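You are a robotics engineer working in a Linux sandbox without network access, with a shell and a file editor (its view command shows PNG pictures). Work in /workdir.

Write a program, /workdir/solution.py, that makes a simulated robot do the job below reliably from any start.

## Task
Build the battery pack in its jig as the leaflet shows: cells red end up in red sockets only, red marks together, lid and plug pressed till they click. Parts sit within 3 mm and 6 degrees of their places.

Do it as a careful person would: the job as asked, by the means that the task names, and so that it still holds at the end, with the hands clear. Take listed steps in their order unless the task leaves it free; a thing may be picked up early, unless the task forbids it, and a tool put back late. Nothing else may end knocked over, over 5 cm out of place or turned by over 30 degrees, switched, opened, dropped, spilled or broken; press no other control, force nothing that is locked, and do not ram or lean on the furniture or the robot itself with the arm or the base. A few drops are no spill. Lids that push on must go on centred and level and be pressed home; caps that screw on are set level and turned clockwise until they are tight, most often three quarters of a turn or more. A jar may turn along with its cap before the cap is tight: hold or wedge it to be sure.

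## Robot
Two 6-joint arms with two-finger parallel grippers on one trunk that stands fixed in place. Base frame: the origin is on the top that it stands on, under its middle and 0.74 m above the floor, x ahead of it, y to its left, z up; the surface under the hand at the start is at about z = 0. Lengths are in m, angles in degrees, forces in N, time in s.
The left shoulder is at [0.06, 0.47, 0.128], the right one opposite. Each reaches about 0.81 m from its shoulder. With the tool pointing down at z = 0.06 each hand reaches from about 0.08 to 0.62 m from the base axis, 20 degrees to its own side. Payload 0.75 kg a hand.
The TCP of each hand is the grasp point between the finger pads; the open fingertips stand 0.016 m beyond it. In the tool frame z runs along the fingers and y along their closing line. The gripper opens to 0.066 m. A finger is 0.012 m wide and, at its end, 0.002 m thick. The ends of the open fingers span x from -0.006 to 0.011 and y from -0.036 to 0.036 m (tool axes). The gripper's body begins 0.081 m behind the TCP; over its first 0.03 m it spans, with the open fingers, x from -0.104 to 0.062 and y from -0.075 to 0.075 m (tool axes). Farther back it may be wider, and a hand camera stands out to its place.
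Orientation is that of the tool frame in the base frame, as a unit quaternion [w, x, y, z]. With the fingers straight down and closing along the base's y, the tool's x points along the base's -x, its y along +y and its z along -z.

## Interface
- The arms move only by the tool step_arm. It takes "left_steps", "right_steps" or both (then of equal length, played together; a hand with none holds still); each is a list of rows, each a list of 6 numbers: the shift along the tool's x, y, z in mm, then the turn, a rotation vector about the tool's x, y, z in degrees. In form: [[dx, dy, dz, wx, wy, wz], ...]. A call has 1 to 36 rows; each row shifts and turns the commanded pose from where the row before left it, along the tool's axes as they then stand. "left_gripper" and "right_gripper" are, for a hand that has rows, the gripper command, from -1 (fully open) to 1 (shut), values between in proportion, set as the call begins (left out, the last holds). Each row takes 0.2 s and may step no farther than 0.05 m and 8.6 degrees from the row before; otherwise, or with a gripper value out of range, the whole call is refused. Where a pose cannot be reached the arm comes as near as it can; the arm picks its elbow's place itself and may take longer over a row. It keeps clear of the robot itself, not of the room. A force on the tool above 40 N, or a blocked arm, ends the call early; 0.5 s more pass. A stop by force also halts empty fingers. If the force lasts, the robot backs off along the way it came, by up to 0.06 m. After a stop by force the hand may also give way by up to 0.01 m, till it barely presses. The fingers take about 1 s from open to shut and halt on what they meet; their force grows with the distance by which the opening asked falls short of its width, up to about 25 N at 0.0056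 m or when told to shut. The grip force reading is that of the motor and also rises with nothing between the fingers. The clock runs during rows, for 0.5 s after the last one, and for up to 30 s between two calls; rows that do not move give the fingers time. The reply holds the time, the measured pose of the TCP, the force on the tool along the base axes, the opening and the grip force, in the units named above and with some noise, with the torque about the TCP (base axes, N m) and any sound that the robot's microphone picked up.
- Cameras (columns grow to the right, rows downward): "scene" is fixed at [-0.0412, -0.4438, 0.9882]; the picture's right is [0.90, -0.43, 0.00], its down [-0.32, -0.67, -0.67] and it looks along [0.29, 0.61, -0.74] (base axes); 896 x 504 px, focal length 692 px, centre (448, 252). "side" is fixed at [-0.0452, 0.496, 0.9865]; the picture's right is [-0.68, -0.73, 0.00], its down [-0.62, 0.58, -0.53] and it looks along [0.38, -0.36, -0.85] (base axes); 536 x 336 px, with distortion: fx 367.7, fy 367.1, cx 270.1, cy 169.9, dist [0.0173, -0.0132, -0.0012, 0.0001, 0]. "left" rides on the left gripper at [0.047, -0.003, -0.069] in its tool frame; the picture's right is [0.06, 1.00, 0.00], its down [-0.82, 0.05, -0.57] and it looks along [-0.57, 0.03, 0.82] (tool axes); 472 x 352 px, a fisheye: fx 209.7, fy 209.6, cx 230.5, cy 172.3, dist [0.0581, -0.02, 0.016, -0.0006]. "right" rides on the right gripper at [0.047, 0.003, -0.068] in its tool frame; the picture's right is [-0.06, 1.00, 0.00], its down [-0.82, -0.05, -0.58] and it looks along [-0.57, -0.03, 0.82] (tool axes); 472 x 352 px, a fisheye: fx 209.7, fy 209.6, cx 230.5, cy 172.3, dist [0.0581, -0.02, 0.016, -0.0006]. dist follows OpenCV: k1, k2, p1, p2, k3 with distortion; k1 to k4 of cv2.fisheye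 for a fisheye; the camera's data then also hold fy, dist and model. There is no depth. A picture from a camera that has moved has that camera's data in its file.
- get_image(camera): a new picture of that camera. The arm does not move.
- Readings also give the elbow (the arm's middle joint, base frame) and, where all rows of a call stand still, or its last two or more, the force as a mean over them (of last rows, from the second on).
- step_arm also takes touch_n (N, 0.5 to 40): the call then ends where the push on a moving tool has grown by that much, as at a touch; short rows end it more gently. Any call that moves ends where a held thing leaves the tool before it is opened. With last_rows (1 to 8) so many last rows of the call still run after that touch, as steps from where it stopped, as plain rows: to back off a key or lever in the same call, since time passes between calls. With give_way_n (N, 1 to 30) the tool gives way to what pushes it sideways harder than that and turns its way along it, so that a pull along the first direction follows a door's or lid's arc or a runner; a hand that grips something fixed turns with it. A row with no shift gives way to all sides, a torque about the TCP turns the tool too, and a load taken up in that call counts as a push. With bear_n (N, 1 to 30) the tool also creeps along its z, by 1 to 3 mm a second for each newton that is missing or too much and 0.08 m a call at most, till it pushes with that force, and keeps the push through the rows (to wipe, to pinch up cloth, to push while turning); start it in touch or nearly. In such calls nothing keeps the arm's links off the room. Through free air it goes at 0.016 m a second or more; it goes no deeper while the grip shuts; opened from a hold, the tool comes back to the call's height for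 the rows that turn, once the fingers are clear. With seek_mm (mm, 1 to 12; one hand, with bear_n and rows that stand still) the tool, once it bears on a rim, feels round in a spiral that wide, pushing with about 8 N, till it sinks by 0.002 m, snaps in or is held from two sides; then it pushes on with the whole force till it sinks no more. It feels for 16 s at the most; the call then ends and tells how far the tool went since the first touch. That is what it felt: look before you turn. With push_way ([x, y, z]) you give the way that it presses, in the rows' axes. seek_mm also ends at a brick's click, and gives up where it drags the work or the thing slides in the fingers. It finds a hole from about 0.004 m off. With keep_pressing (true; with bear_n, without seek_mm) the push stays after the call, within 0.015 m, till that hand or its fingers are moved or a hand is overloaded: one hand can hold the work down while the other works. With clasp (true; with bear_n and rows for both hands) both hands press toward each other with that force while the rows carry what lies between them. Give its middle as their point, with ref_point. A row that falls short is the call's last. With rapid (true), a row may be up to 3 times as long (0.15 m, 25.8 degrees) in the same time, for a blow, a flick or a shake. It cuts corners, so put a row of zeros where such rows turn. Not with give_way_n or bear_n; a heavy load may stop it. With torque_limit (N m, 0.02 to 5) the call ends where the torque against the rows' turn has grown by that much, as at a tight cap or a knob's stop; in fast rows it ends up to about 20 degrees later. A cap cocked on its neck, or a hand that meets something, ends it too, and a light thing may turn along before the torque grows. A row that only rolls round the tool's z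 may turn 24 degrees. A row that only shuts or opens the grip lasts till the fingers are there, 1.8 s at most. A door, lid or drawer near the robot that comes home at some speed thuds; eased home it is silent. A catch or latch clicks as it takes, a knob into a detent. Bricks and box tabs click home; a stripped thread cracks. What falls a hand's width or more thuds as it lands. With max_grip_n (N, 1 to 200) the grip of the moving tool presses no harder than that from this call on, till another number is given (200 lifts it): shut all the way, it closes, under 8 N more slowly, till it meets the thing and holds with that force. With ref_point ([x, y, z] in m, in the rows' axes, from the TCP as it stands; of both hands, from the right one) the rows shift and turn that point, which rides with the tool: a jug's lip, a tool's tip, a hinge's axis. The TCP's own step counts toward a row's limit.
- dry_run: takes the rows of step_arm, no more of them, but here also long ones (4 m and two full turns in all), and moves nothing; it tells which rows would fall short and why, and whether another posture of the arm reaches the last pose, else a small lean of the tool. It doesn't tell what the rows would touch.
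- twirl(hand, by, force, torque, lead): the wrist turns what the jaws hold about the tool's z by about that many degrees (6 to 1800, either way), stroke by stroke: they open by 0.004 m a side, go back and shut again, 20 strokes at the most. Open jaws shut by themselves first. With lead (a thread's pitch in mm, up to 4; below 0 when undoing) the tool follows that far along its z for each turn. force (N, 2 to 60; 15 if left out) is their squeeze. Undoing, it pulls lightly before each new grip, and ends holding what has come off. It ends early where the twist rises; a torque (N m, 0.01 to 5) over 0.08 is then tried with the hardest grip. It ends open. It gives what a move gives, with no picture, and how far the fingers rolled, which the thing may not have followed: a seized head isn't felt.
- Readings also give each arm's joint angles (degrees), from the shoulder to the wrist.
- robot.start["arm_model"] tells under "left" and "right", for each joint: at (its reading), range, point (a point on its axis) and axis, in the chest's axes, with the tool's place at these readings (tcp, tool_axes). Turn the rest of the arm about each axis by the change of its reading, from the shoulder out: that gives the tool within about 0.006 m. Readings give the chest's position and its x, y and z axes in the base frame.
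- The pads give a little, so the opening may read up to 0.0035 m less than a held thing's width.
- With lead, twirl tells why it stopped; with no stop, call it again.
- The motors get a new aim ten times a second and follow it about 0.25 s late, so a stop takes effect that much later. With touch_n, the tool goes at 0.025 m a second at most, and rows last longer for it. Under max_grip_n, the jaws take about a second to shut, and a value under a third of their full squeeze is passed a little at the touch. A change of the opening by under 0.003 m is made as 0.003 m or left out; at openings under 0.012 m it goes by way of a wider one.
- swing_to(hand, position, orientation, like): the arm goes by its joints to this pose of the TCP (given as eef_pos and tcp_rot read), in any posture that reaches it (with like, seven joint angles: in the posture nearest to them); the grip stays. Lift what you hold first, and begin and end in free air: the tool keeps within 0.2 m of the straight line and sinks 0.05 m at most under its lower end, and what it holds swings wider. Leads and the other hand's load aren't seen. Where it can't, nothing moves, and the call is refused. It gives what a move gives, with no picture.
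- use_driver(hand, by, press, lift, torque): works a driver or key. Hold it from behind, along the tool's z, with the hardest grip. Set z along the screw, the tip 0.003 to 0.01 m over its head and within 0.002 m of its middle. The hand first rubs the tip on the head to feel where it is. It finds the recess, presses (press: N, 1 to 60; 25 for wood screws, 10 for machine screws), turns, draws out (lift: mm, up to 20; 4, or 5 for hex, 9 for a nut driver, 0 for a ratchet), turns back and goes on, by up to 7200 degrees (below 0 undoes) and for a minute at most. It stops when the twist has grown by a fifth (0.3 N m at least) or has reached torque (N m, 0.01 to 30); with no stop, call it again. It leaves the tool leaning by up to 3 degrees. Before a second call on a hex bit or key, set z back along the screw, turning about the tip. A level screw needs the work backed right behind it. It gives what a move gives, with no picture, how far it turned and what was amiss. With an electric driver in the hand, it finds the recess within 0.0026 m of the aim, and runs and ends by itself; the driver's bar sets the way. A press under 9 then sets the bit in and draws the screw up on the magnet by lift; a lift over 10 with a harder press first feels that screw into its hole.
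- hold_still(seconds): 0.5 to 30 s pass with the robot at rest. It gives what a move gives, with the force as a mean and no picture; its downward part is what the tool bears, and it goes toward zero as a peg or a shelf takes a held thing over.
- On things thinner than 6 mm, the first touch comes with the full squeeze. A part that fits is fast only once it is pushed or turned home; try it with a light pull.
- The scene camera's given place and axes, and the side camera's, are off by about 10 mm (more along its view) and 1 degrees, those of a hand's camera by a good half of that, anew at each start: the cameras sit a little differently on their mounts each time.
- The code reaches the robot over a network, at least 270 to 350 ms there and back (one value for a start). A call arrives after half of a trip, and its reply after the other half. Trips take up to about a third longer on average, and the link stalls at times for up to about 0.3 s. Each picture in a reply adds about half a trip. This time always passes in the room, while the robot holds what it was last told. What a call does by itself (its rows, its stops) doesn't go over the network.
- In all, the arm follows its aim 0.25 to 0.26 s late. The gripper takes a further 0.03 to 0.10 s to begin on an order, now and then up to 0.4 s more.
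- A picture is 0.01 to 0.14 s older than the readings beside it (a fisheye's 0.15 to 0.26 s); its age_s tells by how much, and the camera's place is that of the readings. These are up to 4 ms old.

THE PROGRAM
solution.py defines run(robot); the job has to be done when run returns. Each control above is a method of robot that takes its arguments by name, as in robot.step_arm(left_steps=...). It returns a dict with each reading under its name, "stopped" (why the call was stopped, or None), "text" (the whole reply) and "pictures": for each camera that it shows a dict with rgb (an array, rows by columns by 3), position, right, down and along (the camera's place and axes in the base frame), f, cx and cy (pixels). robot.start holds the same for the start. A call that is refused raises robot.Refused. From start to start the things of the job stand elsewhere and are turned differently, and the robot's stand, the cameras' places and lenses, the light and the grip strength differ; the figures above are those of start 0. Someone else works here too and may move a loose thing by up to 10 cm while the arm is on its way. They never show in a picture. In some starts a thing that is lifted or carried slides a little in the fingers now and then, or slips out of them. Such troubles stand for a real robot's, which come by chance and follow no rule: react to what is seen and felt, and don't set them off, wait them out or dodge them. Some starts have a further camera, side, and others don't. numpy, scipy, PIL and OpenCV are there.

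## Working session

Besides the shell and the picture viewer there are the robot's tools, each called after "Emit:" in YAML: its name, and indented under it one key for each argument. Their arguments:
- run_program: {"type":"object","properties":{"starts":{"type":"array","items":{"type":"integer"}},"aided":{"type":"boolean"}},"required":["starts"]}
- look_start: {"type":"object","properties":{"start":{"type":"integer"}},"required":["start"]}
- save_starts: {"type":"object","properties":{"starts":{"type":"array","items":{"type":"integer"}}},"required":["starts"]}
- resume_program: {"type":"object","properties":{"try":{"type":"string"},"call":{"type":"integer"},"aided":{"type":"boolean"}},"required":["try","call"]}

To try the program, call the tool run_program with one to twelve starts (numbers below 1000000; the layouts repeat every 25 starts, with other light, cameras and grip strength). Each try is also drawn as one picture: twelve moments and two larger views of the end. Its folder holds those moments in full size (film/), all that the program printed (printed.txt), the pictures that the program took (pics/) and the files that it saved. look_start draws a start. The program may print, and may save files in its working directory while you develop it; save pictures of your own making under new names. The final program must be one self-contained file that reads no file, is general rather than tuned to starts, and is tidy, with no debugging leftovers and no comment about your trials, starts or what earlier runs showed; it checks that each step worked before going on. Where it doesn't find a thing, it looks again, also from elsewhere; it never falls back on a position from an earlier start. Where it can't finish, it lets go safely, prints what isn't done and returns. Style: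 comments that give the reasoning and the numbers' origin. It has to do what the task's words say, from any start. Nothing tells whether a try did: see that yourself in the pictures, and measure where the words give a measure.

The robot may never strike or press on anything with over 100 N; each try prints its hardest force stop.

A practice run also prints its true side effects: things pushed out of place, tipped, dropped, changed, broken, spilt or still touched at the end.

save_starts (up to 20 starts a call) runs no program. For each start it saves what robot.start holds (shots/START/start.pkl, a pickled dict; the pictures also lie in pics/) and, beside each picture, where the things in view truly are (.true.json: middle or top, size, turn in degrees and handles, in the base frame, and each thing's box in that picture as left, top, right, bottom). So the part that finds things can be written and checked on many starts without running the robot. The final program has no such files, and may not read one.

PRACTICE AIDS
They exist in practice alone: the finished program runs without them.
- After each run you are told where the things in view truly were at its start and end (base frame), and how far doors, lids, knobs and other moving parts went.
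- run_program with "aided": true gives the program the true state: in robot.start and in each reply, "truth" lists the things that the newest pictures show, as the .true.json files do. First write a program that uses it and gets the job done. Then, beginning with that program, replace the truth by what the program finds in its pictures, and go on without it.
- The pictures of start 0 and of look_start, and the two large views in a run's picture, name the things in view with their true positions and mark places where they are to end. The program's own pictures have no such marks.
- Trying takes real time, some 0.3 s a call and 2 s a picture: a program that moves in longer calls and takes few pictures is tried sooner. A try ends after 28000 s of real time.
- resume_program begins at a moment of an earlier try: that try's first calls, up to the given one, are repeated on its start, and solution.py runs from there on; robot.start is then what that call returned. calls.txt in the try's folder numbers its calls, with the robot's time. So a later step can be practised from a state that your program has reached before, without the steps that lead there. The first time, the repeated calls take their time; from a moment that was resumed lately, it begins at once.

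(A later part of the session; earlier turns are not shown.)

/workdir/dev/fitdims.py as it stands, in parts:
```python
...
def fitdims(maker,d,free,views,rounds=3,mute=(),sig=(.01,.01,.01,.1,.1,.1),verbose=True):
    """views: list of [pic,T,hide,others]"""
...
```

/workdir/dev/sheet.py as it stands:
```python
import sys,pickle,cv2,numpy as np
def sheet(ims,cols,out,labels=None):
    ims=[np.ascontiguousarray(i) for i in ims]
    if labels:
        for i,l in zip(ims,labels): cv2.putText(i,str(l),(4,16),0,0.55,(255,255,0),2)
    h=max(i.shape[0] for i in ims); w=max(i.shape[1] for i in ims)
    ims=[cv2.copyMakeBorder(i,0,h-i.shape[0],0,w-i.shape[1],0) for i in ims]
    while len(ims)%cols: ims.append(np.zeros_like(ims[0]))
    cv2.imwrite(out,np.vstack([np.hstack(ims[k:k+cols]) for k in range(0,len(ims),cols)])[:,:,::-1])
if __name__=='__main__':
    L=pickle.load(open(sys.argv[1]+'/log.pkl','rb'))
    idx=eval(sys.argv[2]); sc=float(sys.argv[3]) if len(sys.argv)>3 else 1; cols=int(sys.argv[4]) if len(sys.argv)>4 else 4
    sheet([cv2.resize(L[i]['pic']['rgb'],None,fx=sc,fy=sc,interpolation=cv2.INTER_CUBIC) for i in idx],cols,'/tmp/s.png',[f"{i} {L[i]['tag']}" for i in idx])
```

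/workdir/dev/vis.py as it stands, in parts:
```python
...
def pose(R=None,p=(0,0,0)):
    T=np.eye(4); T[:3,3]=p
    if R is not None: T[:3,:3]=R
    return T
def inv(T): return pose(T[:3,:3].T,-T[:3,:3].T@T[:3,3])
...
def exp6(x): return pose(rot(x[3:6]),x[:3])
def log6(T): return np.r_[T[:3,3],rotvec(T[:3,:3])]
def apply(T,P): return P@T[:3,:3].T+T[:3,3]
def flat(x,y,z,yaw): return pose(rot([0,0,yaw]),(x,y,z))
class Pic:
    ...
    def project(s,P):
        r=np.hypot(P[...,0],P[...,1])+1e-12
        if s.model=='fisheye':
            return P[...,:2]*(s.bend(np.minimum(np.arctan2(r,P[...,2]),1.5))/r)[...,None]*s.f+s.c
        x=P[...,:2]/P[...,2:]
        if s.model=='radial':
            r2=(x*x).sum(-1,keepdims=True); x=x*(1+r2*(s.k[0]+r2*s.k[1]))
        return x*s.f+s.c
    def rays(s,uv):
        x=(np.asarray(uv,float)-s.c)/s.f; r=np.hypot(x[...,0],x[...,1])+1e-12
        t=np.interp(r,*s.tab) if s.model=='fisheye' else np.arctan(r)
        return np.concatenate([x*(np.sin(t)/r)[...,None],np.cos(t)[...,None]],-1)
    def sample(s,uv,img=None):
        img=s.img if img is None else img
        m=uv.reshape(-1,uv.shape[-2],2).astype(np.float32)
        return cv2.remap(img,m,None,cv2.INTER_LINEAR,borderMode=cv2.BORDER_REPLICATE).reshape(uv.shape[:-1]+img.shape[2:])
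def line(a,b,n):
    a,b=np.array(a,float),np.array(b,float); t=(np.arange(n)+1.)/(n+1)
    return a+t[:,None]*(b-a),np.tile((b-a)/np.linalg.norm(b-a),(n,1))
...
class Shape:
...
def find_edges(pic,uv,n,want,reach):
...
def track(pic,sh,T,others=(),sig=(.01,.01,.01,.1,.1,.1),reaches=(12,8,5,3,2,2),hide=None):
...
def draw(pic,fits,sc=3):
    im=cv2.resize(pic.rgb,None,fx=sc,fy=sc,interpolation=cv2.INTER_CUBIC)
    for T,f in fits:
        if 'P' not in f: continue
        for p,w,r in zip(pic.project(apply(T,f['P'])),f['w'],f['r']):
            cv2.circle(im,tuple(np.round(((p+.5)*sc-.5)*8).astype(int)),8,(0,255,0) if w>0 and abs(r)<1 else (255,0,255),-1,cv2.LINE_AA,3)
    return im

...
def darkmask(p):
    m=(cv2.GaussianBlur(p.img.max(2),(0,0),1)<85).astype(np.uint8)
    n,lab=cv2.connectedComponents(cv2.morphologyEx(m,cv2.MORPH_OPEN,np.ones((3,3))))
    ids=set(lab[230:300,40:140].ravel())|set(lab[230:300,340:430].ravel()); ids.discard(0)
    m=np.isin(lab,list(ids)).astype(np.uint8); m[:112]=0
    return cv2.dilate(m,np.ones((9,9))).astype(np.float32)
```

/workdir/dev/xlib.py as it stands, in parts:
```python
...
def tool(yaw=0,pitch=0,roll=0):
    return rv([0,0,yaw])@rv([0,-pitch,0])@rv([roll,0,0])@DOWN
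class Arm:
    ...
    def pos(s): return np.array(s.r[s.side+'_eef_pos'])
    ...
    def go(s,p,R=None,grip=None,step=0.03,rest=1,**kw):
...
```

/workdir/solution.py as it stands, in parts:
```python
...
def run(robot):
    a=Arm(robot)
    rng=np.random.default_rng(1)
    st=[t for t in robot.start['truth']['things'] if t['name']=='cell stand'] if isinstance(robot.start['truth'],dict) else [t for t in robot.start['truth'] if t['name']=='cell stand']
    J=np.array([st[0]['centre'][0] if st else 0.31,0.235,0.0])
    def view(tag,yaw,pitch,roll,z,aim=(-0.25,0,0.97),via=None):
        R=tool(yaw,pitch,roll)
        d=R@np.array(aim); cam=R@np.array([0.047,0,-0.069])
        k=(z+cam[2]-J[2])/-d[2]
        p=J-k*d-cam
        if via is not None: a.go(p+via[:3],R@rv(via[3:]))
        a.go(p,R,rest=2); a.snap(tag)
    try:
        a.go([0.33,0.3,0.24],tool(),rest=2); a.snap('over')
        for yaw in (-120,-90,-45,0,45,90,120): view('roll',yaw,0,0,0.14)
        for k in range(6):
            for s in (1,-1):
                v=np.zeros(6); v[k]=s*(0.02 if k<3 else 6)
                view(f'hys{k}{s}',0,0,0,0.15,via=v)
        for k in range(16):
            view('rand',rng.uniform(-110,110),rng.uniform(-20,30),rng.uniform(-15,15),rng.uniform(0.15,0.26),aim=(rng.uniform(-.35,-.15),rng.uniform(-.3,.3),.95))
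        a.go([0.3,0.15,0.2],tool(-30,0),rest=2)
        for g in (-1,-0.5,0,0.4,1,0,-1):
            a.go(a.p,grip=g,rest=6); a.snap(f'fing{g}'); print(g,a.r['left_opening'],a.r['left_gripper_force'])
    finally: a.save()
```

```bash
cd /workdir/dev; cat > kin.py <<'E'
from vis import *
def qR(q): return Rot.from_quat([q[1],q[2],q[3],q[0]]).as_matrix()
def Rx(a): c,s=np.cos(a),np.sin(a); return np.array([[1,0,0],[0,c,-s],[0,s,c]])
def Ry(a): c,s=np.cos(a),np.sin(a); return np.array([[c,0,s],[0,1,0],[-s,0,c]])
def Rz(a): c,s=np.cos(a),np.sin(a); return np.array([[c,-s,0],[s,c,0],[0,0,1]])
SH=np.array([.06,.47,.128]); HAND=.1997
def fk(q,S=SH,full=False):
    R1=Rz(q[0]); R2=R1@Ry(q[1]); e=S+R2@[.06,0,.3]; R3=R2@Ry(q[2]); w=e+R3@[0,0,.3]
    R4=R3@Rz(q[3]); R5=R4@Ry(q[4]); R6=R5@Rz(q[5]); T=pose(R6,w+HAND*R6[:,2])
    if full: return T,np.array([S,S,e,w,w,w]),np.array([R1[:,2],R1[:,1],R2[:,1],R3[:,2],R4[:,1],R5[:,2]])
    return T
def ik(T,S=SH):
    w=T[:3,3]-HAND*T[:3,2]-S; q0=np.arctan2(w[1],w[0]); r=np.hypot(w[0],w[1]); D=np.hypot(r,w[2]); a=np.hypot(.06,.3); b=.3
    c=(a*a+D*D-b*b)/(2*a*D)
    if abs(c)>1: return None
    up=np.arctan2(r,w[2])-np.arccos(c); q1=up-np.arctan2(.06,.3); q2=np.arctan2(r-a*np.sin(up),w[2]-a*np.cos(up))-q1
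    M=(Rz(q0)@Ry(q1+q2)).T@T[:3,:3]
    return np.array([q0,q1,q2,np.arctan2(M[1,2],M[0,2]),np.arccos(np.clip(M[2,2],-1,1)),np.arctan2(M[2,1],-M[2,0])])
def gravity(q):
    T,P,A=fk(q,full=True)
    m=[(1,.9,(P[1]+P[2])/2),(2,.9,(P[2]+P[3])/2+(P[3]-P[2])*.1),(5,.9,P[3]+T[:3,2]*.085-T[:3,0]*.008)]
    return np.array([sum(A[j]@np.cross(c-P[j],[0,0,-9.81*k]) for i,k,c in m if i>=j) for j in range(6)])
def read(r,side='left'): return pose(qR(r[side+'_tcp_rot']),r[side+'_eef_pos'])
MOUNT=pose(Rot.from_matrix(np.array([[0.0603,0.998,0],[-0.817,0.0493,-0.575],[-0.574,0.0348,0.818]]).T).as_matrix(),(.0472,-.0029,-.0685))
E
cat > errfit.py <<'E'
from kin import *; from models import *; import pickle
from scipy.optimize import least_squares
np.set_printoptions(precision=2,suppress=True,linewidth=170)
D=pickle.load(open('/tmp/jig0.pkl','rb'))
sh=Shape(jig(dict(hx=84,hy=54.3,t=8,px=54.5,py=30.2,w=5,rim=8.5,dx=71.8,dr=6.5)))
data={}
for st,V in D.items():
    L=pickle.load(open(f'runs/006_start{st}/log.pkl','rb')); M=[]
    for i,T in V:
        p=Pic(L[i]['pic']); T,f=track(p,sh,T,hide=darkmask(p),reaches=(3,2,2),sig=(1,)*6); Tr=read(L[i]['read'])
        M.append(dict(tag=L[i]['tag'],T=T,H=f['H'],Tr=Tr,Tc=p.T,q=ik(Tr),cmd=pose(L[i]['cmd'][1],L[i]['cmd'][0]),r=L[i]['read']))
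    data[st]=M
    if st==0:
        for m in M[::6]: print(np.degrees(m['q']),m['r']['left_joint angles'],log6(inv(m['Tr']@MOUNT)@m['Tc'])*[1e3,1e3,1e3,57,57,57])
    print(st)
    for m in M[:22]:
        if st in (0,5): print('  ',m['tag'],log6(flat(0,0,0,np.pi/2)@pose((m['Tc']@m['T'])[:3,:3]))[3:]*57.3,(m['Tc']@m['T'])[:3,3]*1e3,np.degrees(m['q']-ik(m['cmd'])))
pickle.dump(data,open('/tmp/jig1.pkl','wb'))
E
python3 errfit.py
```

```text
[-31.99  -7.73  96.66   0.15  91.71 -31.87] [32.0, -7.6, 0.0, 96.5, -0.2, 91.7, 31.9] [-0.35  0.2  -0.05 -0.15  0.03  0.02]
[ -48.33   -4.15  112.53    0.7    72.01 -138.06] [48.3, -4.0, 0.0, 112.4, -0.7, 72.0, 138.0] [-0.07 -0.42 -0.3   0.01 -0.04  0.02]
[-49.01  -6.55 112.22   0.58  74.46 -49.05] [49.0, -6.6, 0.0, 112.2, -0.5, 74.3, 49.0] [ 0.04 -0.13  0.39 -0.12 -0.1  -0.03]
[-48.62  -6.67 113.08   0.64  74.11 -48.45] [48.6, -6.6, 0.0, 113.0, -0.6, 74.1, 48.5] [-0.23  0.08  0.13 -0.06 -0.04 -0.07]
[ -47.79   29.03   59.47    8.2   106.6  -148.06] [47.8, 29.1, 0.0, 59.4, -8.2, 106.6, 148.0] [ 0.21 -0.08 -0.2  -0.01 -0.08 -0.  ]
[-47.25  19.47  65.81   6.42 114.17   5.27] [47.2, 19.6, 0.0, 65.7, -6.4, 114.2, -5.3] [-0.2   0.27  0.03 -0.04  0.02  0.  ]
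0
   over [-0.97  0.72  0.32] [363.62 224.12  -8.93] [ 0.21 -0.01  0.14  0.15  0.49  0.33]
   roll [-0.49  1.27  0.04] [362.57 215.13 -10.3 ] [ 0.08 -0.33 -0.07  0.56  0.15 -0.35]
   roll [-0.94  1.48  0.15] [364.39 216.47  -9.68] [ 0.3   0.22  0.08  0.48 -0.18  0.31]
   roll [-0.35  0.58 -0.06] [365.62 219.55  -9.65] [ 0.13  0.51  0.05  0.67 -0.01  0.09]
   roll [ 0.65  0.32 -0.13] [365.58 223.29 -10.68] [ 0.09  0.02  0.52  0.74 -0.1  -0.14]
   roll [ 0.39  0.72 -0.02] [361.73 223.81  -8.7 ] [ 0.06 -0.19  0.68  0.65 -0.1  -0.17]
   roll [-0.15  1.11 -0.02] [358.41 221.87  -8.32] [-0.23 -0.22  0.8   0.7  -0.19  0.04]
   roll [0.09 1.44 0.05] [357.01 220.45  -9.12] [-0.27 -0.05  0.63  0.62 -0.15 -0.2 ]
   hys01 [ 0.19  0.36 -0.14] [364.59 223.39  -9.4 ] [ 0.37  0.96 -0.47  0.55  0.27  0.45]
   hys0-1 [ 0.66  0.35 -0.08] [365.87 223.65 -10.73] [-0.02  0.04  0.38  0.63  0.27 -0.09]
   hys11 [ 0.69  0.47 -0.05] [365.79 223.53 -10.62] [ 0.16 -0.31  0.94  0.62  0.22  0.21]
   hys1-1 [0.56 0.52 0.01] [365.42 223.3  -10.42] [-0.53  0.87 -0.05  0.6   0.2  -0.59]
   hys21 [ 0.27  0.46 -0.07] [365.12 223.    -9.56] [-0.46  0.01 -0.45  0.58  0.56 -0.51]
   hys2-1 [ 0.63  0.33 -0.09] [365.47 223.64 -10.54] [-0.29  0.83  0.64  0.57  0.03 -0.34]
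   hys31 [ 0.39  0.43 -0.06] [365.19 223.32 -10.08] [-0.06 -0.09  0.42  0.56  0.11 -0.33]
   hys3-1 [ 0.38  0.48 -0.06] [365.29 223.23  -9.83] [-0.29  0.87 -0.47  0.62  0.45 -0.46]
   hys41 [ 0.66  0.35 -0.14] [365.51 223.5  -10.61] [ 0.02  0.78 -0.28  0.37  0.25  0.03]
   hys4-1 [ 0.44  0.39 -0.1 ] [365.31 223.25 -10.01] [-0.05 -0.25  0.61  0.5  -0.17 -0.08]
   hys51 [0.46 0.53 0.01] [365.56 223.31 -10.22] [-0.07 -0.11  0.42  0.64  0.21  0.09]
   hys5-1 [ 0.6   0.28 -0.18] [365.71 223.47 -10.36] [-0.09 -0.07  0.41  0.48  0.01 -0.12]
   rand [ 0.72 -0.72  0.33] [372.66 217.75   1.95] [-0.52  0.41  0.79  0.13  0.23 -0.52]
   rand [ 0.1   0.91 -0.03] [359.75 223.89  -8.65] [-0.19 -0.2   1.    0.82 -0.31 -0.32]
2
5
   over [-0.74  0.9   1.22] [365.15 217.25   5.76] [-0.25 -0.29 -0.21  0.31  0.01 -0.01]
   roll [ 0.26 -0.19  1.05] [361.48 210.11   6.09] [ 0.09 -0.33 -0.01  0.44 -0.18 -0.3 ]
   roll [0.8  0.13 1.08] [362.72 210.94   5.83] [ 0.11  0.31 -0.29  0.36 -0.06 -0.08]
   roll [0.28 0.27 1.01] [364.1  213.33   5.59] [ 0.11  0.69 -0.07  0.3  -0.05  0.3 ]
   roll [ 0.02 -0.06  1.03] [363.56 215.78   5.38] [-0.    0.36  0.28  0.37 -0.01  0.  ]
   roll [-0.48 -0.14  1.12] [361.19 216.7    5.1 ] [ 0.15 -0.18  0.55  0.48 -0.2   0.34]
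   roll [-0.67 -0.58  1.09] [358.68 215.36   5.79] [-0.2   0.    0.3   0.49 -0.09  0.07]
   roll [-0.53 -1.3   1.1 ] [357.84 214.98   5.44] [-0.16 -0.18  0.45  0.33 -0.09  0.16]
   hys01 [-0.07  0.06  1.03] [363.24 215.67   5.52] [ 0.05  0.99 -0.29  0.46  0.17 -0.07]
   hys0-1 [-0.05  0.11  1.1 ] [363.08 215.76   5.21] [-0.2  -0.19  0.55  0.43 -0.13 -0.55]
   hys11 [-0.02 -0.06  1.02] [363.28 215.77   5.38] [ 0.09 -0.25  0.6   0.42 -0.29 -0.14]
   hys1-1 [-0.03  0.09  1.07] [363.17 215.54   5.28] [-0.13  0.91 -0.19  0.46  0.15 -0.48]
   hys21 [-0.07  0.02  1.02] [363.13 215.77   5.49] [-0.11 -0.03 -0.08  0.42  0.18 -0.45]
   hys2-1 [0.04 0.01 1.04] [363.14 215.65   5.44] [-0.11  0.73  0.51  0.47 -0.21 -0.47]
   hys31 [-0.06 -0.05  1.05] [363.31 215.93   5.35] [ 0.07 -0.18  0.33  0.26 -0.09 -0.11]
   hys3-1 [-0.04 -0.01  1.04] [363.11 215.66   5.5 ] [-0.27  0.91 -0.35  0.71  0.38 -0.45]
   hys41 [-0.06  0.05  1.09] [363.11 215.72   5.31] [ 0.02  0.85 -0.22  0.46  0.24 -0.21]
   hys4-1 [-0.   -0.07  1.01] [363.06 215.88   5.43] [-0.11 -0.21  0.39  0.5  -0.2  -0.25]
   hys51 [-0.07  0.05  1.05] [363.23 215.68   5.56] [-0.07  0.    0.16  0.43  0.06  0.04]
   hys5-1 [-0.06 -0.06  1.02] [363.11 215.83   5.75] [-0.12 -0.    0.15  0.51 -0.   -0.37]
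   rand [-1.   -0.8   0.97] [354.74 216.07   3.29] [-0.59  0.28  0.82  0.41  0.29 -0.42]
   rand [-0.95 -0.24  1.23] [360.01 215.8    5.69] [-0.05 -0.38  0.74  0.42 -0.33  0.02]
9
12
14
```

```bash
cd /workdir/dev; cat > errfit2.py <<'E'
from kin import *; import pickle
from scipy.optimize import least_squares
np.set_printoptions(precision=2,suppress=True,linewidth=190)
data=pickle.load(open('/tmp/jig1.pkl','rb'))
U=np.array([1e3]*3+[57.3]*3)
def run(M,use,show=False):
    W0=np.median([(m['Tc']@m['T'])[:3,3] for m in M],0)
    # jig6, mount6, off6, flex6, scale, lens(3)
    sig=np.r_[[.05,.05,.02*use['z']+1e-7,.03*use['tilt']+1e-7,.03*use['tilt']+1e-7,.2],[.02]*3+[.05]*3,np.array([1e-7,1,1,1,1,1e-7])*.05*use['off']+1e-7,np.array([1e-7,.01,.01,.05,.05,1e-7])*use['flex']+1e-8,.02*use['scale']+1e-7,np.array([.005]*3)*use['len']+1e-8]
    G=[gravity(m['q']) for m in M]
    S=[np.linalg.cholesky(np.linalg.inv(np.linalg.inv(m['H'])*1+np.diag([.0002]*3+[.001]*3)**2)).T for m in M]
    def res(z,raw=False):
        x=z*sig; W=flat(W0[0],W0[1],0,-np.pi/2)@exp6(x[:6]); out=[]
        for m,g,s in zip(M,G,S):
            q=m['q']+x[12:18]+x[18:24]*g; Tt,P,A=fk(q,full=True); Tt[:3,3]+=x[25]*(P[2]-P[1])/.3+x[26]*(P[3]-P[2])/.3
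            T=m['T'].copy(); T[:3,3]*=1+x[24]
            e=log6(inv(T)@inv(Tt@MOUNT@exp6(x[6:12]))@W); out.append(e if raw else s@e)
        return np.array(out) if raw else np.r_[np.concatenate(out),z]
    r=least_squares(res,np.zeros(len(sig)),loss='soft_l1',f_scale=2); x=r.x*sig; E=res(r.x,True)*U
    sd=np.sqrt(np.diag(np.linalg.inv(r.jac.T@r.jac)))*sig
    print('cost',round(r.cost),'res',np.median(abs(E),0)*1.48,end=' ')
    if show: print('\n jig',x[:6]*U,W0[:2]*1e3,'mount',x[6:12]*U,'+-',sd[6:12]*U,'\n off',x[13:17]*57.3,'+-',sd[13:17]*57.3,'flex',x[19:23]*57.3,'+-',sd[19:23]*57.3,'scale%',x[24]*100,'len',x[25:27]*1e3,end='')
    print()
for st,M in data.items():
    print(st)
    run(M,dict(z=0,tilt=0,off=0,flex=0,scale=1,len=0))
    run(M,dict(z=0,tilt=0,off=1,flex=0,scale=1,len=0))
    run(M,dict(z=0,tilt=0,off=1,flex=1,scale=1,len=0),True)
    run(M,dict(z=1,tilt=1,off=1,flex=1,scale=1,len=1))
E
python3 errfit2.py
```

```text
0
cost 563 res [0.66 1.09 1.66 0.74 0.87 0.23] 
cost 50 res [0.33 0.48 0.89 0.53 0.34 0.11] 
cost 48 res [0.29 0.49 0.84 0.5  0.35 0.11] 
 jig [10.2  -2.93 -0.   -0.   -0.   -0.14] [364.85 223.24] mount [ -4.37   3.05 -10.35  -0.01   0.16   0.6 ] +- [0.2  0.35 0.55 0.04 0.05 0.06] 
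 off [ 0.08 -0.39 -0.75 -0.75] +- [0.18 0.33 0.03 0.08] flex [-0.01  0.08 -0.2  -0.23] +- [0.02 0.09 0.17 0.15] scale% 0.510047058282886 len [ 0. -0.]
cost 46 res [0.33 0.45 0.8  0.53 0.26 0.11] 
2
cost 222 res [0.36 0.37 0.33 0.74 0.28 0.06] 
cost 70 res [0.21 0.25 0.24 0.23 0.3  0.07] 
cost 64 res [0.22 0.24 0.27 0.31 0.27 0.07] 
 jig [-8.69 13.46  0.   -0.   -0.    0.2 ] [348.1  207.93] mount [ 5.07  2.16 12.38 -0.06  1.76 -2.43] +- [0.2  0.37 0.52 0.05 0.06 0.07] 
 off [-0.45 -0.12  0.42 -0.44] +- [0.18 0.44 0.03 0.06] flex [0.04 0.07 0.06 0.09] +- [0.02 0.11 0.14 0.17] scale% 0.5033709319424674 len [ 0. -0.]
cost 56 res [0.23 0.2  0.3  0.19 0.25 0.07] 
5
cost 271 res [0.37 0.35 0.29 0.23 0.68 0.17] 
cost 66 res [0.29 0.22 0.26 0.24 0.39 0.09] 
cost 61 res [0.23 0.17 0.22 0.32 0.36 0.08] 
 jig [ 0.71 -5.09  0.   -0.   -0.   -0.08] [363.09 215.67] mount [ 1.61 -6.2   1.69 -0.42 -1.17  0.5 ] +- [0.2  0.34 0.51 0.05 0.06 0.07] 
 off [-0.02 -0.04 -0.01  0.7 ] +- [0.18 0.41 0.03 0.07] flex [ 0.02 -0.01 -0.06 -0.15] +- [0.02 0.11 0.14 0.16] scale% 0.3099834258745064 len [0. 0.]
cost 52 res [0.25 0.22 0.18 0.28 0.28 0.07] 
9
cost 4222 res [1.8  1.14 4.19 1.5  2.6  0.45] 
cost 107 res [0.32 0.24 0.35 0.22 0.39 0.18] 
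cost 80 res [0.32 0.28 0.22 0.22 0.41 0.22] 
 jig [ 33.8  -25.34   0.    -0.     0.    -1.87] [332.31 235.98] mount [ -6.34  -1.41 -12.58  -0.44   0.56  -1.09] +- [0.23 0.38 0.65 0.05 0.06 0.07] 
 off [-0.23 -1.89 -6.2  -1.45] +- [0.22 0.35 0.04 0.09] flex [ 0.03  0.42 -0.71 -0.94] +- [0.02 0.09 0.21 0.18] scale% 0.8042776623011082 len [-0. -0.]
cost 65 res [0.31 0.22 0.29 0.2  0.24 0.15] 
12
cost 1493 res [0.57 0.43 1.09 2.23 2.11 0.54] 
cost 87 res [0.26 0.24 0.26 0.28 0.68 0.22] 
cost 86 res [0.24 0.26 0.3  0.26 0.7  0.22] 
 jig [ -2.38 -15.46  -0.    -0.    -0.    -0.48] [363.91 209.82] mount [-6.64  1.62 -7.83 -0.59  0.39 -0.33] +- [0.24 0.37 0.6  0.05 0.07 0.08] 
 off [ 0.08 -0.16 -1.14  2.78] +- [0.21 0.42 0.03 0.08] flex [-0.01  0.04  0.06 -0.14] +- [0.02 0.11 0.19 0.18] scale% 1.158297226359286 len [-0.  0.]
cost 65 res [0.24 0.23 0.48 0.25 0.39 0.17] 
14
cost 815 res [0.59 0.49 0.73 1.03 1.53 0.13] 
cost 88 res [0.28 0.21 0.26 0.41 0.22 0.09] 
cost 83 res [0.26 0.19 0.25 0.44 0.2  0.09] 
 jig [-15.66   0.13   0.     0.     0.     0.34] [256.14 202.11] mount [ 7.36 -3.24 11.14 -0.24 -1.49  2.75] +- [0.17 0.32 0.49 0.04 0.04 0.06] 
 off [-0.27  0.25  0.85  0.84] +- [0.23 0.4  0.03 0.1 ] flex [ 0.03  0.06  0.03 -0.23] +- [0.03 0.12 0.16 0.17] scale% -0.005904120821582844 len [ 0. -0.]
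cost 83 res [0.26 0.17 0.23 0.43 0.21 0.09] 
```

```bash
cd /workdir/dev
cat > /tmp/t.py <<'E'
import sys; sys.path.insert(0,'/workdir/dev')
from models import *; import pickle,time
from sheet import sheet
ims=[]
for st,ks in ((0,(0,2,4)),(9,(0,)),(14,(0,3))):
    L=[l for l in pickle.load(open(f'runs/006_start{st}/log.pkl','rb')) if l['tag'].startswith('fing')]
    for k in ks:
        im=(255*np.clip(L[k]['pic']['rgb']/170.,0,1)**.8).astype(np.uint8)[92:]
        im=cv2.resize(im,None,fx=2,fy=2,interpolation=cv2.INTER_CUBIC)
        for x in range(0,472,50):
            for y in range(100,352,50): cv2.drawMarker(im,(2*x,2*(y-92)),(255,0,0),0,6)
        ims.append(im)
sheet(ims,2,'/tmp/s.png',range(9))
E
python3 /tmp/t.py
```

```text
(no output)
```

View /tmp/s.png

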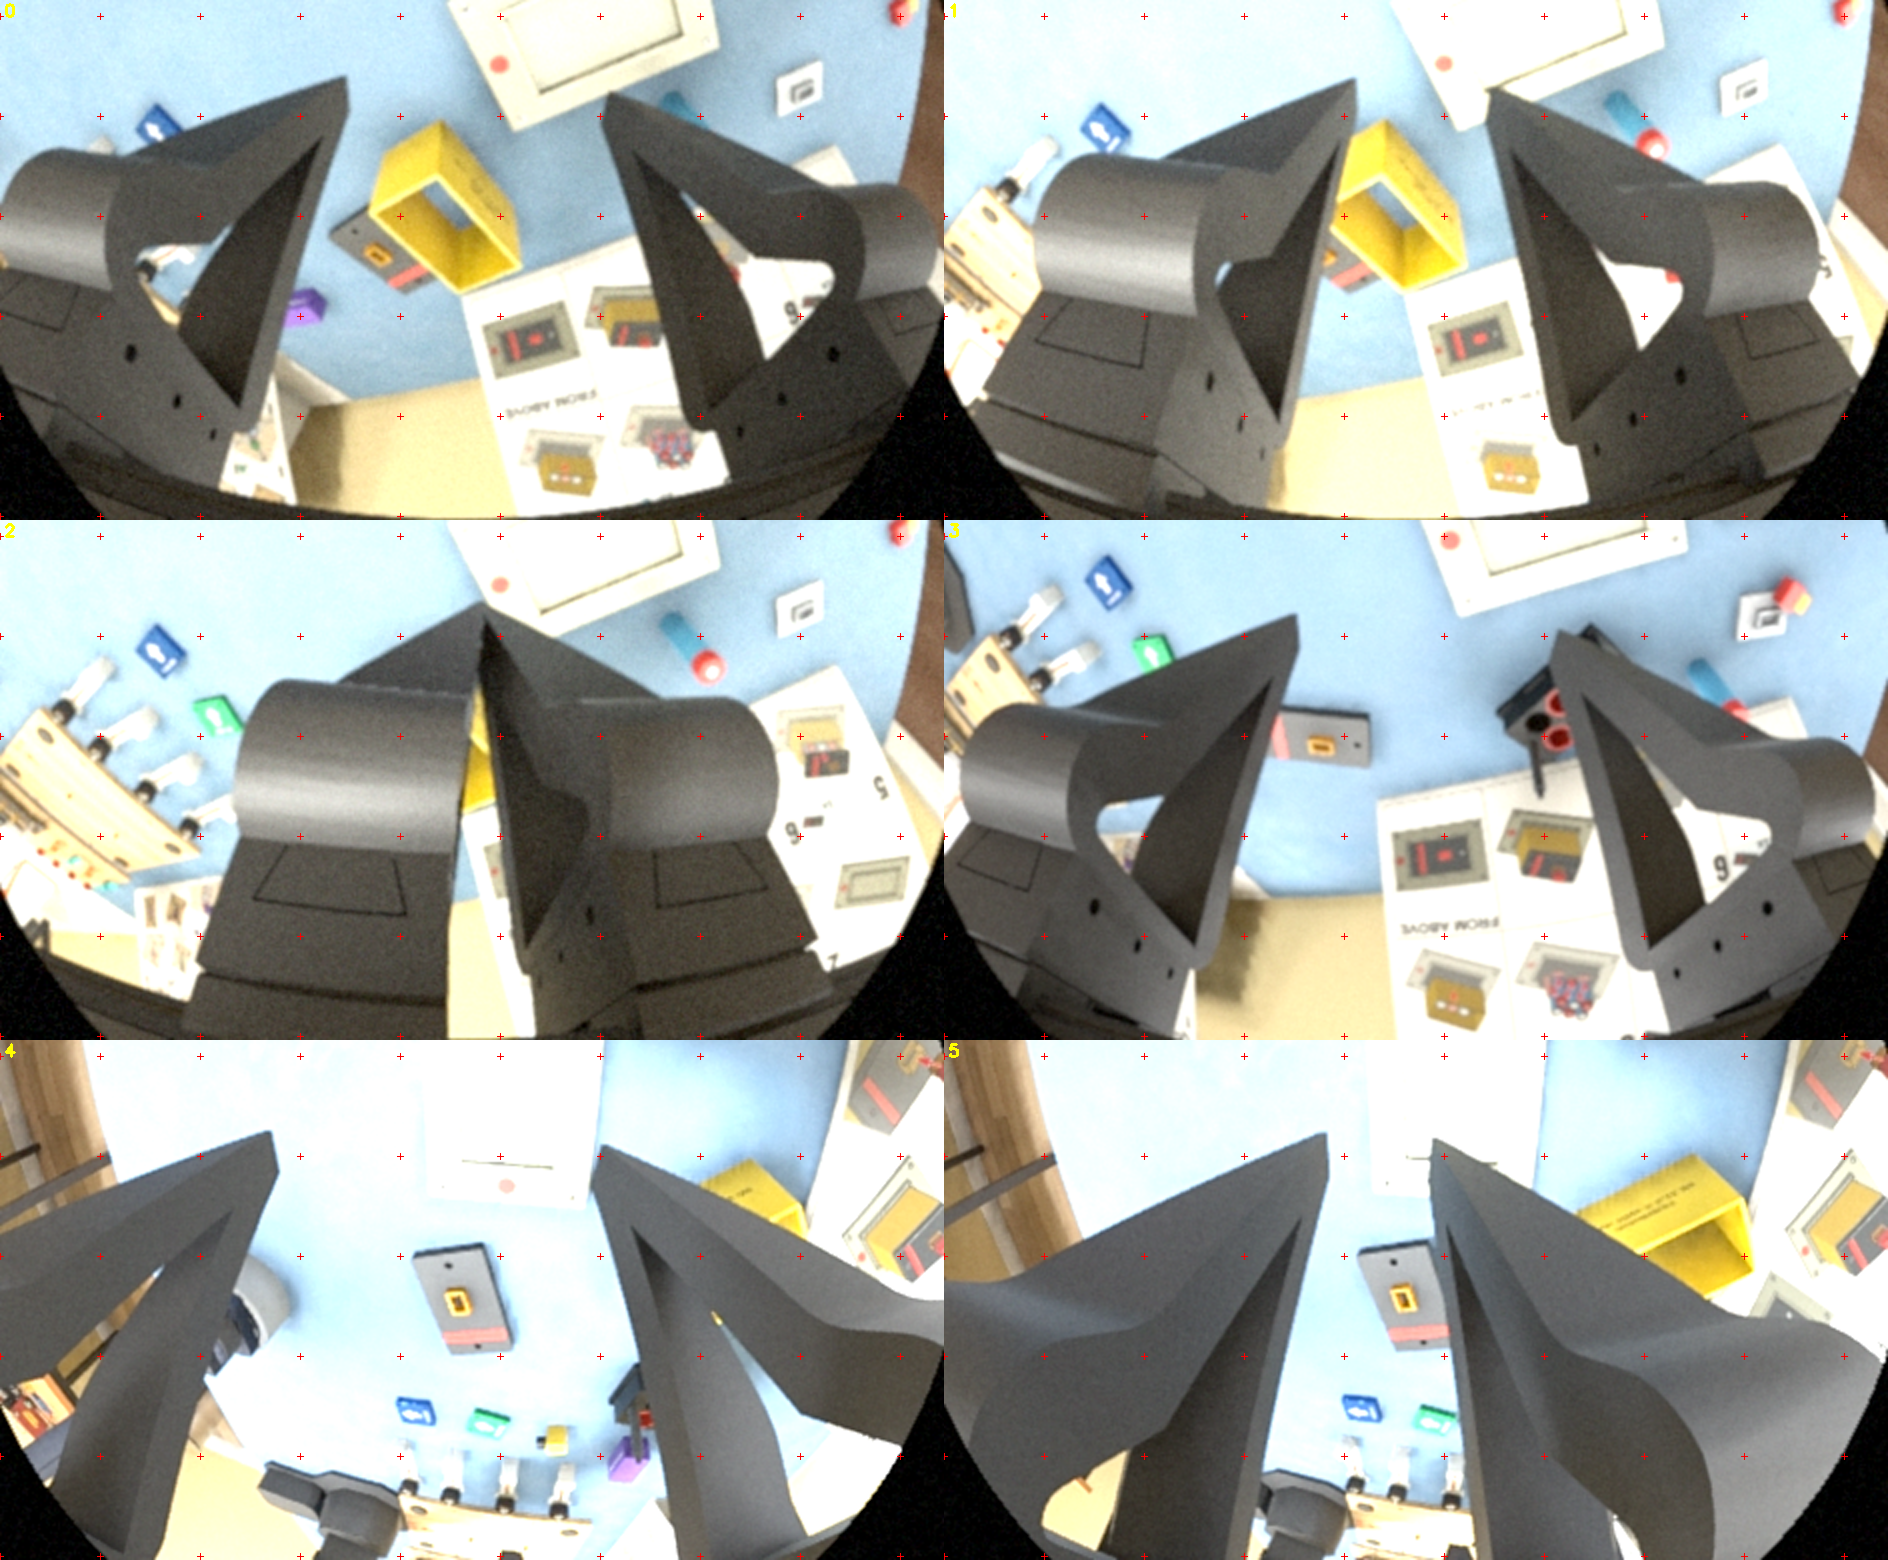

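```bash
cd /workdir/dev; cat > fing.py <<'E'
from kin import *; from models import *; import pickle
from scipy.optimize import least_squares
from sheet import sheet
np.set_printoptions(precision=2,suppress=True,linewidth=190)
U=np.array([1e3]*3+[57.3]*3)
M0={0:[-4.37,3.05,-10.35,-0.01,0.16,0.6],2:[5.07,2.16,12.38,-0.06,1.76,-2.43],5:[1.61,-6.2,1.69,-0.42,-1.17,0.5],9:[-6.34,-1.41,-12.58,-0.44,0.56,-1.09],12:[-6.64,1.62,-7.83,-0.59,0.39,-0.33],14:[7.36,-3.24,11.14,-0.24,-1.49,2.75]}
S={st:[(Pic(l['pic']),l['read']['left_opening']) for l in pickle.load(open(f'runs/006_start{st}/log.pkl','rb')) if l['tag'].startswith('fing') and l['read']['left_opening']>.015] for st in M0}
p=S[0][0][0]; C=MOUNT@exp6(M0[0]/U)
for uv,y in (((173,130),-33),((174,147),-33),((135,282),-33),((305.5,138),33),((301.5,154),33),((340,297),33)):
    d=C[:3,:3]@p.rays(np.array(uv)); print(uv,(C[:3,3]+d*(y*MM-C[1,3])/d[1])*1e3)
def edges(g,op):
    # g: A0(x,y at z=15) A1(x,y at z=-15)  tip z at x=+5,-5, tip y; B x at z=14, z=-35, By0,By1
    P=[];D=[];G=[]
    for s in (-1,1):
        m=np.array([1,s,1])*MM; o=np.array([0,s*op/2,0])
        for j,(a,b,n) in enumerate((((g[0],g[1],15),(g[2],g[3],-15),24),((5,g[6],g[4]),(-5,g[6],g[5]),6),((g[7],g[9],14),(g[8],g[10],-35),30))):
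            e=line(np.array(a)*m+o,np.array(b)*m+o,n); P.append(e[0]); D.append(e[1]*-s); G+=[j]*n
    return np.vstack(P),np.vstack(D)*np.where(np.array(G)==0,-1,1)[:,None],np.array(G)
g=np.array([6,2,13,13,16,16,0,-6.,-15,0,0]); roll={st:np.zeros(6) for st in M0}
def cam(st,x): return pose(Rz(x[5]))@MOUNT@exp6(M0[st]/U)@exp6(np.r_[x[:5],0])
for reach in (14,10,6,4,3,2,2):
    obs=[]
    for st in M0:
        T=inv(cam(st,roll[st]))
        for p,op in S[st]:
            P,D,G=edges(g,op); uv=p.project(apply(T,P)); t=p.project(apply(T,P+D*MM))-uv; t/=np.hypot(*t.T)[:,None]; n=np.c_[-t[:,1],t[:,0]]
            off,w=find_edges(p,uv,-n,np.tile([60.,0,0],(len(P),1)),reach); obs.append((st,p,op,uv-off[:,None]*n,-n,w,G))
    def res(z):
        out=[]
        for st,p,op,q,n,w,G in obs:
            i=list(M0).index(st); T=inv(cam(st,z[12+6*i:18+6*i]/U)); out.append((((p.project(apply(T,edges(z[:11],op)[0]))-q)*n).sum(1)+z[11]*0)*np.sqrt(w))
        return np.r_[np.concatenate(out),(z[12:].reshape(-1,6)/np.array([.3,.3,.5,.06,.06,3])).ravel()*3,z[:12]*1e-3]
    r=least_squares(res,np.r_[g,0,np.concatenate([roll[s]*U for s in M0])],loss='cauchy',f_scale=max(.5,reach/3),max_nfev=8); g=r.x[:11]
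    for i,st in enumerate(M0): roll[st]=r.x[12+6*i:18+6*i]/U
    e=r.fun[:-48]; print(reach,g,np.median(abs(e[e!=0]))*1.48,np.mean(e!=0))
for st in M0: print(st,roll[st]*U)
ims=[]
for st,p,op,q,n,w,G in obs[::7]:
    P=edges(g,op)[0]; T=inv(cam(st,roll[st])); r=((p.project(apply(T,P))-q)*n).sum(1); print([round(np.median(r[k][w[k]>0]),2) for k in np.split(np.arange(120),[24,30,60,84,90])])
    ims.append(draw(p,[(T,dict(P=P,w=w,r=r))],2)[200:600,100:850])
sheet(ims[:4],2,'/tmp/s.png')
E
python3 fing.py 2>&1 | sed 's/np.float64//g'
```

```text
(173, 130) [  8.23 -33.    15.98]
(174, 147) [ -0.84 -33.    14.94]
(135, 282) [ -9.74 -33.   -52.8 ]
(305.5, 138) [ 8.91 33.   12.73]
(301.5, 154) [-0.34 33.   12.66]
(340, 297) [-14.94  33.   -55.94]
14 [  8.32   2.41  14.96  13.96  16.12  14.75   0.14  -3.79 -18.44   0.93   4.38] 0.343092108811877 0.9548611111111112
10 [  8.42   1.97  14.92  14.09  16.52  14.04   0.15  -2.93 -19.59   0.53   5.06] 0.29366284680052557 0.95625
6 [  8.51   1.63  14.69  14.61  16.9   13.     0.12  -2.04 -19.73   0.15   5.14] 0.1993652057113259 0.9407407407407408
4 [  8.73   1.6   14.77  14.87  16.98  11.61   0.07  -1.6  -19.35   0.08   5.06] 0.16176662149457316 0.9291666666666667
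3 [  8.83   1.73  14.88  14.96  18.03  10.13   0.09  -1.55 -19.23   0.1    5.05] 0.15239036962406416 0.9189814814814815
2 [  8.83   1.75  14.88  14.98  18.04  10.05   0.14  -1.56 -19.21   0.1    5.05] 0.14835224070429767 0.9090277777777778
2 [  8.84   1.74  14.86  15.    18.03   9.24   0.1   -1.54 -19.18   0.1    5.04] 0.1471331498415852 0.9092592592592592
0 [-0.16 -0.34 -0.03  0.    0.   -0.3 ]
2 [ 0.11  0.15 -0.75 -0.    0.01  2.36]
5 [ 0.15  0.13 -0.81 -0.    0.01 -0.97]
9 [-0.03 -0.98  1.22  0.    0.    1.25]
12 [ 0.09 -0.03  0.01  0.    0.01  0.07]
14 [ 0.04 -0.7   0.05 -0.    0.01 -2.84]
[(-0.02), (0.05), (-0.04), (0.05), (-0.33), (-0.08)]
[(0.02), (-0.02), (-0.13), (0.02), (-0.04), (-0.13)]
[(-0.1), (0.15), (-0.01), (0.11), (-0.24), (-0.04)]
[(-0.01), (-0.02), (0.11), (0.23), (-0.04), (0.07)]
[(-0.04), (0.15), (-0.02), (0.11), (0.13), (-0.03)]
[(-0.0), (0.12), (-0.12), (0.02), (0.96), (-0.04)]
```

View /tmp/s.png

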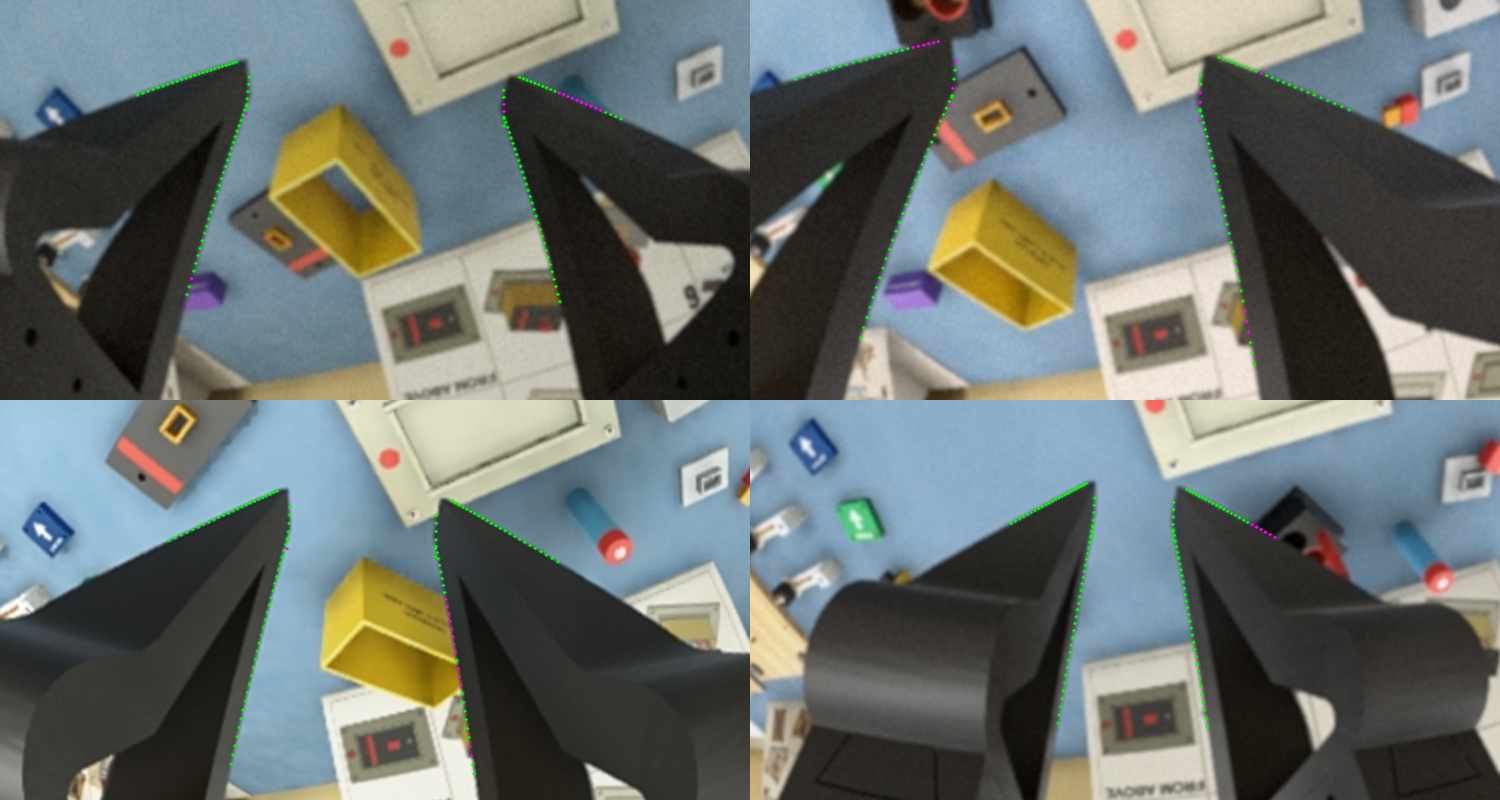

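```bash
cd /workdir/dev
cat >> fing.py <<'E'
print('ESF')
for st0 in M0:
    S_=[];V=[]
    for st,p,op,q,n,w,G in obs:
        if st!=st0: continue
        T=inv(cam(st,roll[st])); uv=p.project(apply(T,edges(g,op)[0])); s=np.arange(-5,5.1,.5)
        pr=p.sample(uv[:,None]+s[None,:,None]*n[:,None])[...,1]
        ok=(G!=1)&(pr[:,-1]>135)&(pr[:,0]<75)&(abs(pr[:,-1]-pr[:,-3])<6); V.append(pr[ok])
    m=np.vstack(V).mean(0); print(st0,np.round(m).astype(int))
    out=[]
    for gam in (1,1.5,2.2):
        v=m**gam; v=(v-v[0])/(v[-1]-v[0]); a,b,c=np.interp([.12,.5,.88],v,s); out.append((round(b-a,2),round(c-b,2),round(b,2)))
    print('    ',out)
E
python3 fing.py 2>&1 | sed 's/np.float64//g' | sed -n '/ESF/,$p'
sed -i "s/^def run(M,use,show=False):/def run(M,use,show=False,src=0):\n    M=[dict(m,q=ik(m['Tc']@inv(MOUNT))) if src else m for m in M]/" errfit2.py; sed -i '/^for st,M in data.items/,$d' errfit2.py; cat >> errfit2.py <<'E'
for st,M in data.items():
    for src in (0,1): run(M,dict(z=0,tilt=0,off=1,flex=1,scale=1,len=0),src=src)
E
python3 errfit2.py
```

```text
ESF
0 [ 50  50  51  51  51  52  55  61  74  91 112 131 148 159 166 170 171 171 170 170 170]
     [((1.35), (1.38), (-0.04)), ((1.36), (1.29), (0.16)), ((1.3), (1.22), (0.4))]
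2 [ 58  58  59  59  59  60  62  69  81  98 118 138 155 167 174 177 179 179 179 179 179]
     [((1.36), (1.4), (0.0)), ((1.37), (1.33), (0.19)), ((1.33), (1.28), (0.43))]
5 [ 56  56  56  56  56  55  55  58  69  92 122 151 173 183 187 187 186 186 186 186 185]
     [((0.93), (0.95), (-0.02)), ((0.96), (0.88), (0.12)), ((0.93), (0.85), (0.29))]
9 [ 51  52  53  54  54  55  57  63  74  90 109 128 144 155 161 163 164 164 164 164 164]
     [((1.38), (1.34), (-0.05)), ((1.37), (1.26), (0.14)), ((1.29), (1.17), (0.37))]
12 [ 65  67  68  69  69  69  70  73  86 109 140 172 195 207 211 212 211 211 211 211 211]
     [((1.08), (0.99), (-0.04)), ((1.05), (0.94), (0.11)), ((1.03), (0.9), (0.28))]
14 [ 57  57  57  58  57  57  57  60  72  95 126 156 179 190 195 195 194 194 194 194 194]
     [((0.97), (0.98), (-0.01)), ((1.01), (0.94), (0.14)), ((0.98), (0.89), (0.31))]
cost 48 res [0.29 0.49 0.84 0.5  0.35 0.11] 
cost 48 res [0.32 0.55 0.99 0.52 0.27 0.1 ] 
cost 64 res [0.22 0.24 0.27 0.31 0.27 0.07] 
cost 48 res [0.24 0.19 0.24 0.35 0.27 0.04] 
cost 61 res [0.23 0.17 0.22 0.32 0.36 0.08] 
cost 51 res [0.16 0.22 0.29 0.3  0.33 0.08] 
cost 80 res [0.32 0.28 0.22 0.22 0.41 0.22] 
cost 66 res [0.23 0.28 0.35 0.14 0.37 0.17] 
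cost 86 res [0.24 0.26 0.3  0.26 0.7  0.22] 
cost 72 res [0.18 0.25 0.34 0.21 0.71 0.19] 
cost 83 res [0.26 0.19 0.25 0.44 0.2  0.09] 
cost 63 res [0.2  0.24 0.2  0.44 0.21 0.06] 
```

```bash
cd /workdir; (sed -n '1,14p' dev/vis.py | grep -v '^class Pic' | head -12; sed 1d dev/kin.py; cat dev/xlib.py) > solution.py; cat >> solution.py <<'E'
def run(robot):
    a=Arm(robot); log=[]
    T=pose(tool(-90),(.35,.22,.12)); a.go([.35,.22,.2],T[:3,:3]); a.go(T[:3,3],rest=3)
    q=ik(T)
    def cmd(q,tag,rest=0):
        T=fk(q); a.go(T[:3,3],T[:3,:3],rest=rest); log.append((tag,q.copy(),ik(read(a.r)),a.pos()))
    for j in (0,1,2,4):
        for s,n in ((1,18),(-1,24),(1,6)):
            for i in range(n):
                q[j]+=np.radians(.1)*s; cmd(q,j)
    rng=np.random.default_rng(0)
    for i in range(40):
        cmd(ik(T)+np.radians(rng.normal(0,1.2,6)),9)
        if i%4==0: cmd(log[-1][1],10,rest=5)
    pickle.dump(log,open('log.pkl','wb'))
E
head -16 solution.py
```

```text
import numpy as np, cv2
from scipy.spatial.transform import Rotation as Rot
def pose(R=None,p=(0,0,0)):
    T=np.eye(4); T[:3,3]=p
    if R is not None: T[:3,:3]=R
    return T
def inv(T): return pose(T[:3,:3].T,-T[:3,:3].T@T[:3,3])
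def rot(v): return cv2.Rodrigues(np.asarray(v,float))[0]
def rotvec(R): return Rot.from_matrix(R).as_rotvec()
def exp6(x): return pose(rot(x[3:6]),x[:3])
def log6(T): return np.r_[T[:3,3],rotvec(T[:3,:3])]
def apply(T,P): return P@T[:3,:3].T+T[:3,3]
def qR(q): return Rot.from_quat([q[1],q[2],q[3],q[0]]).as_matrix()
def Rx(a): c,s=np.cos(a),np.sin(a); return np.array([[1,0,0],[0,c,-s],[0,s,c]])
def Ry(a): c,s=np.cos(a),np.sin(a); return np.array([[c,0,s],[0,1,0],[-s,0,c]])
def Rz(a): c,s=np.cos(a),np.sin(a); return np.array([[c,-s,0],[s,c,0],[0,0,1]])
```

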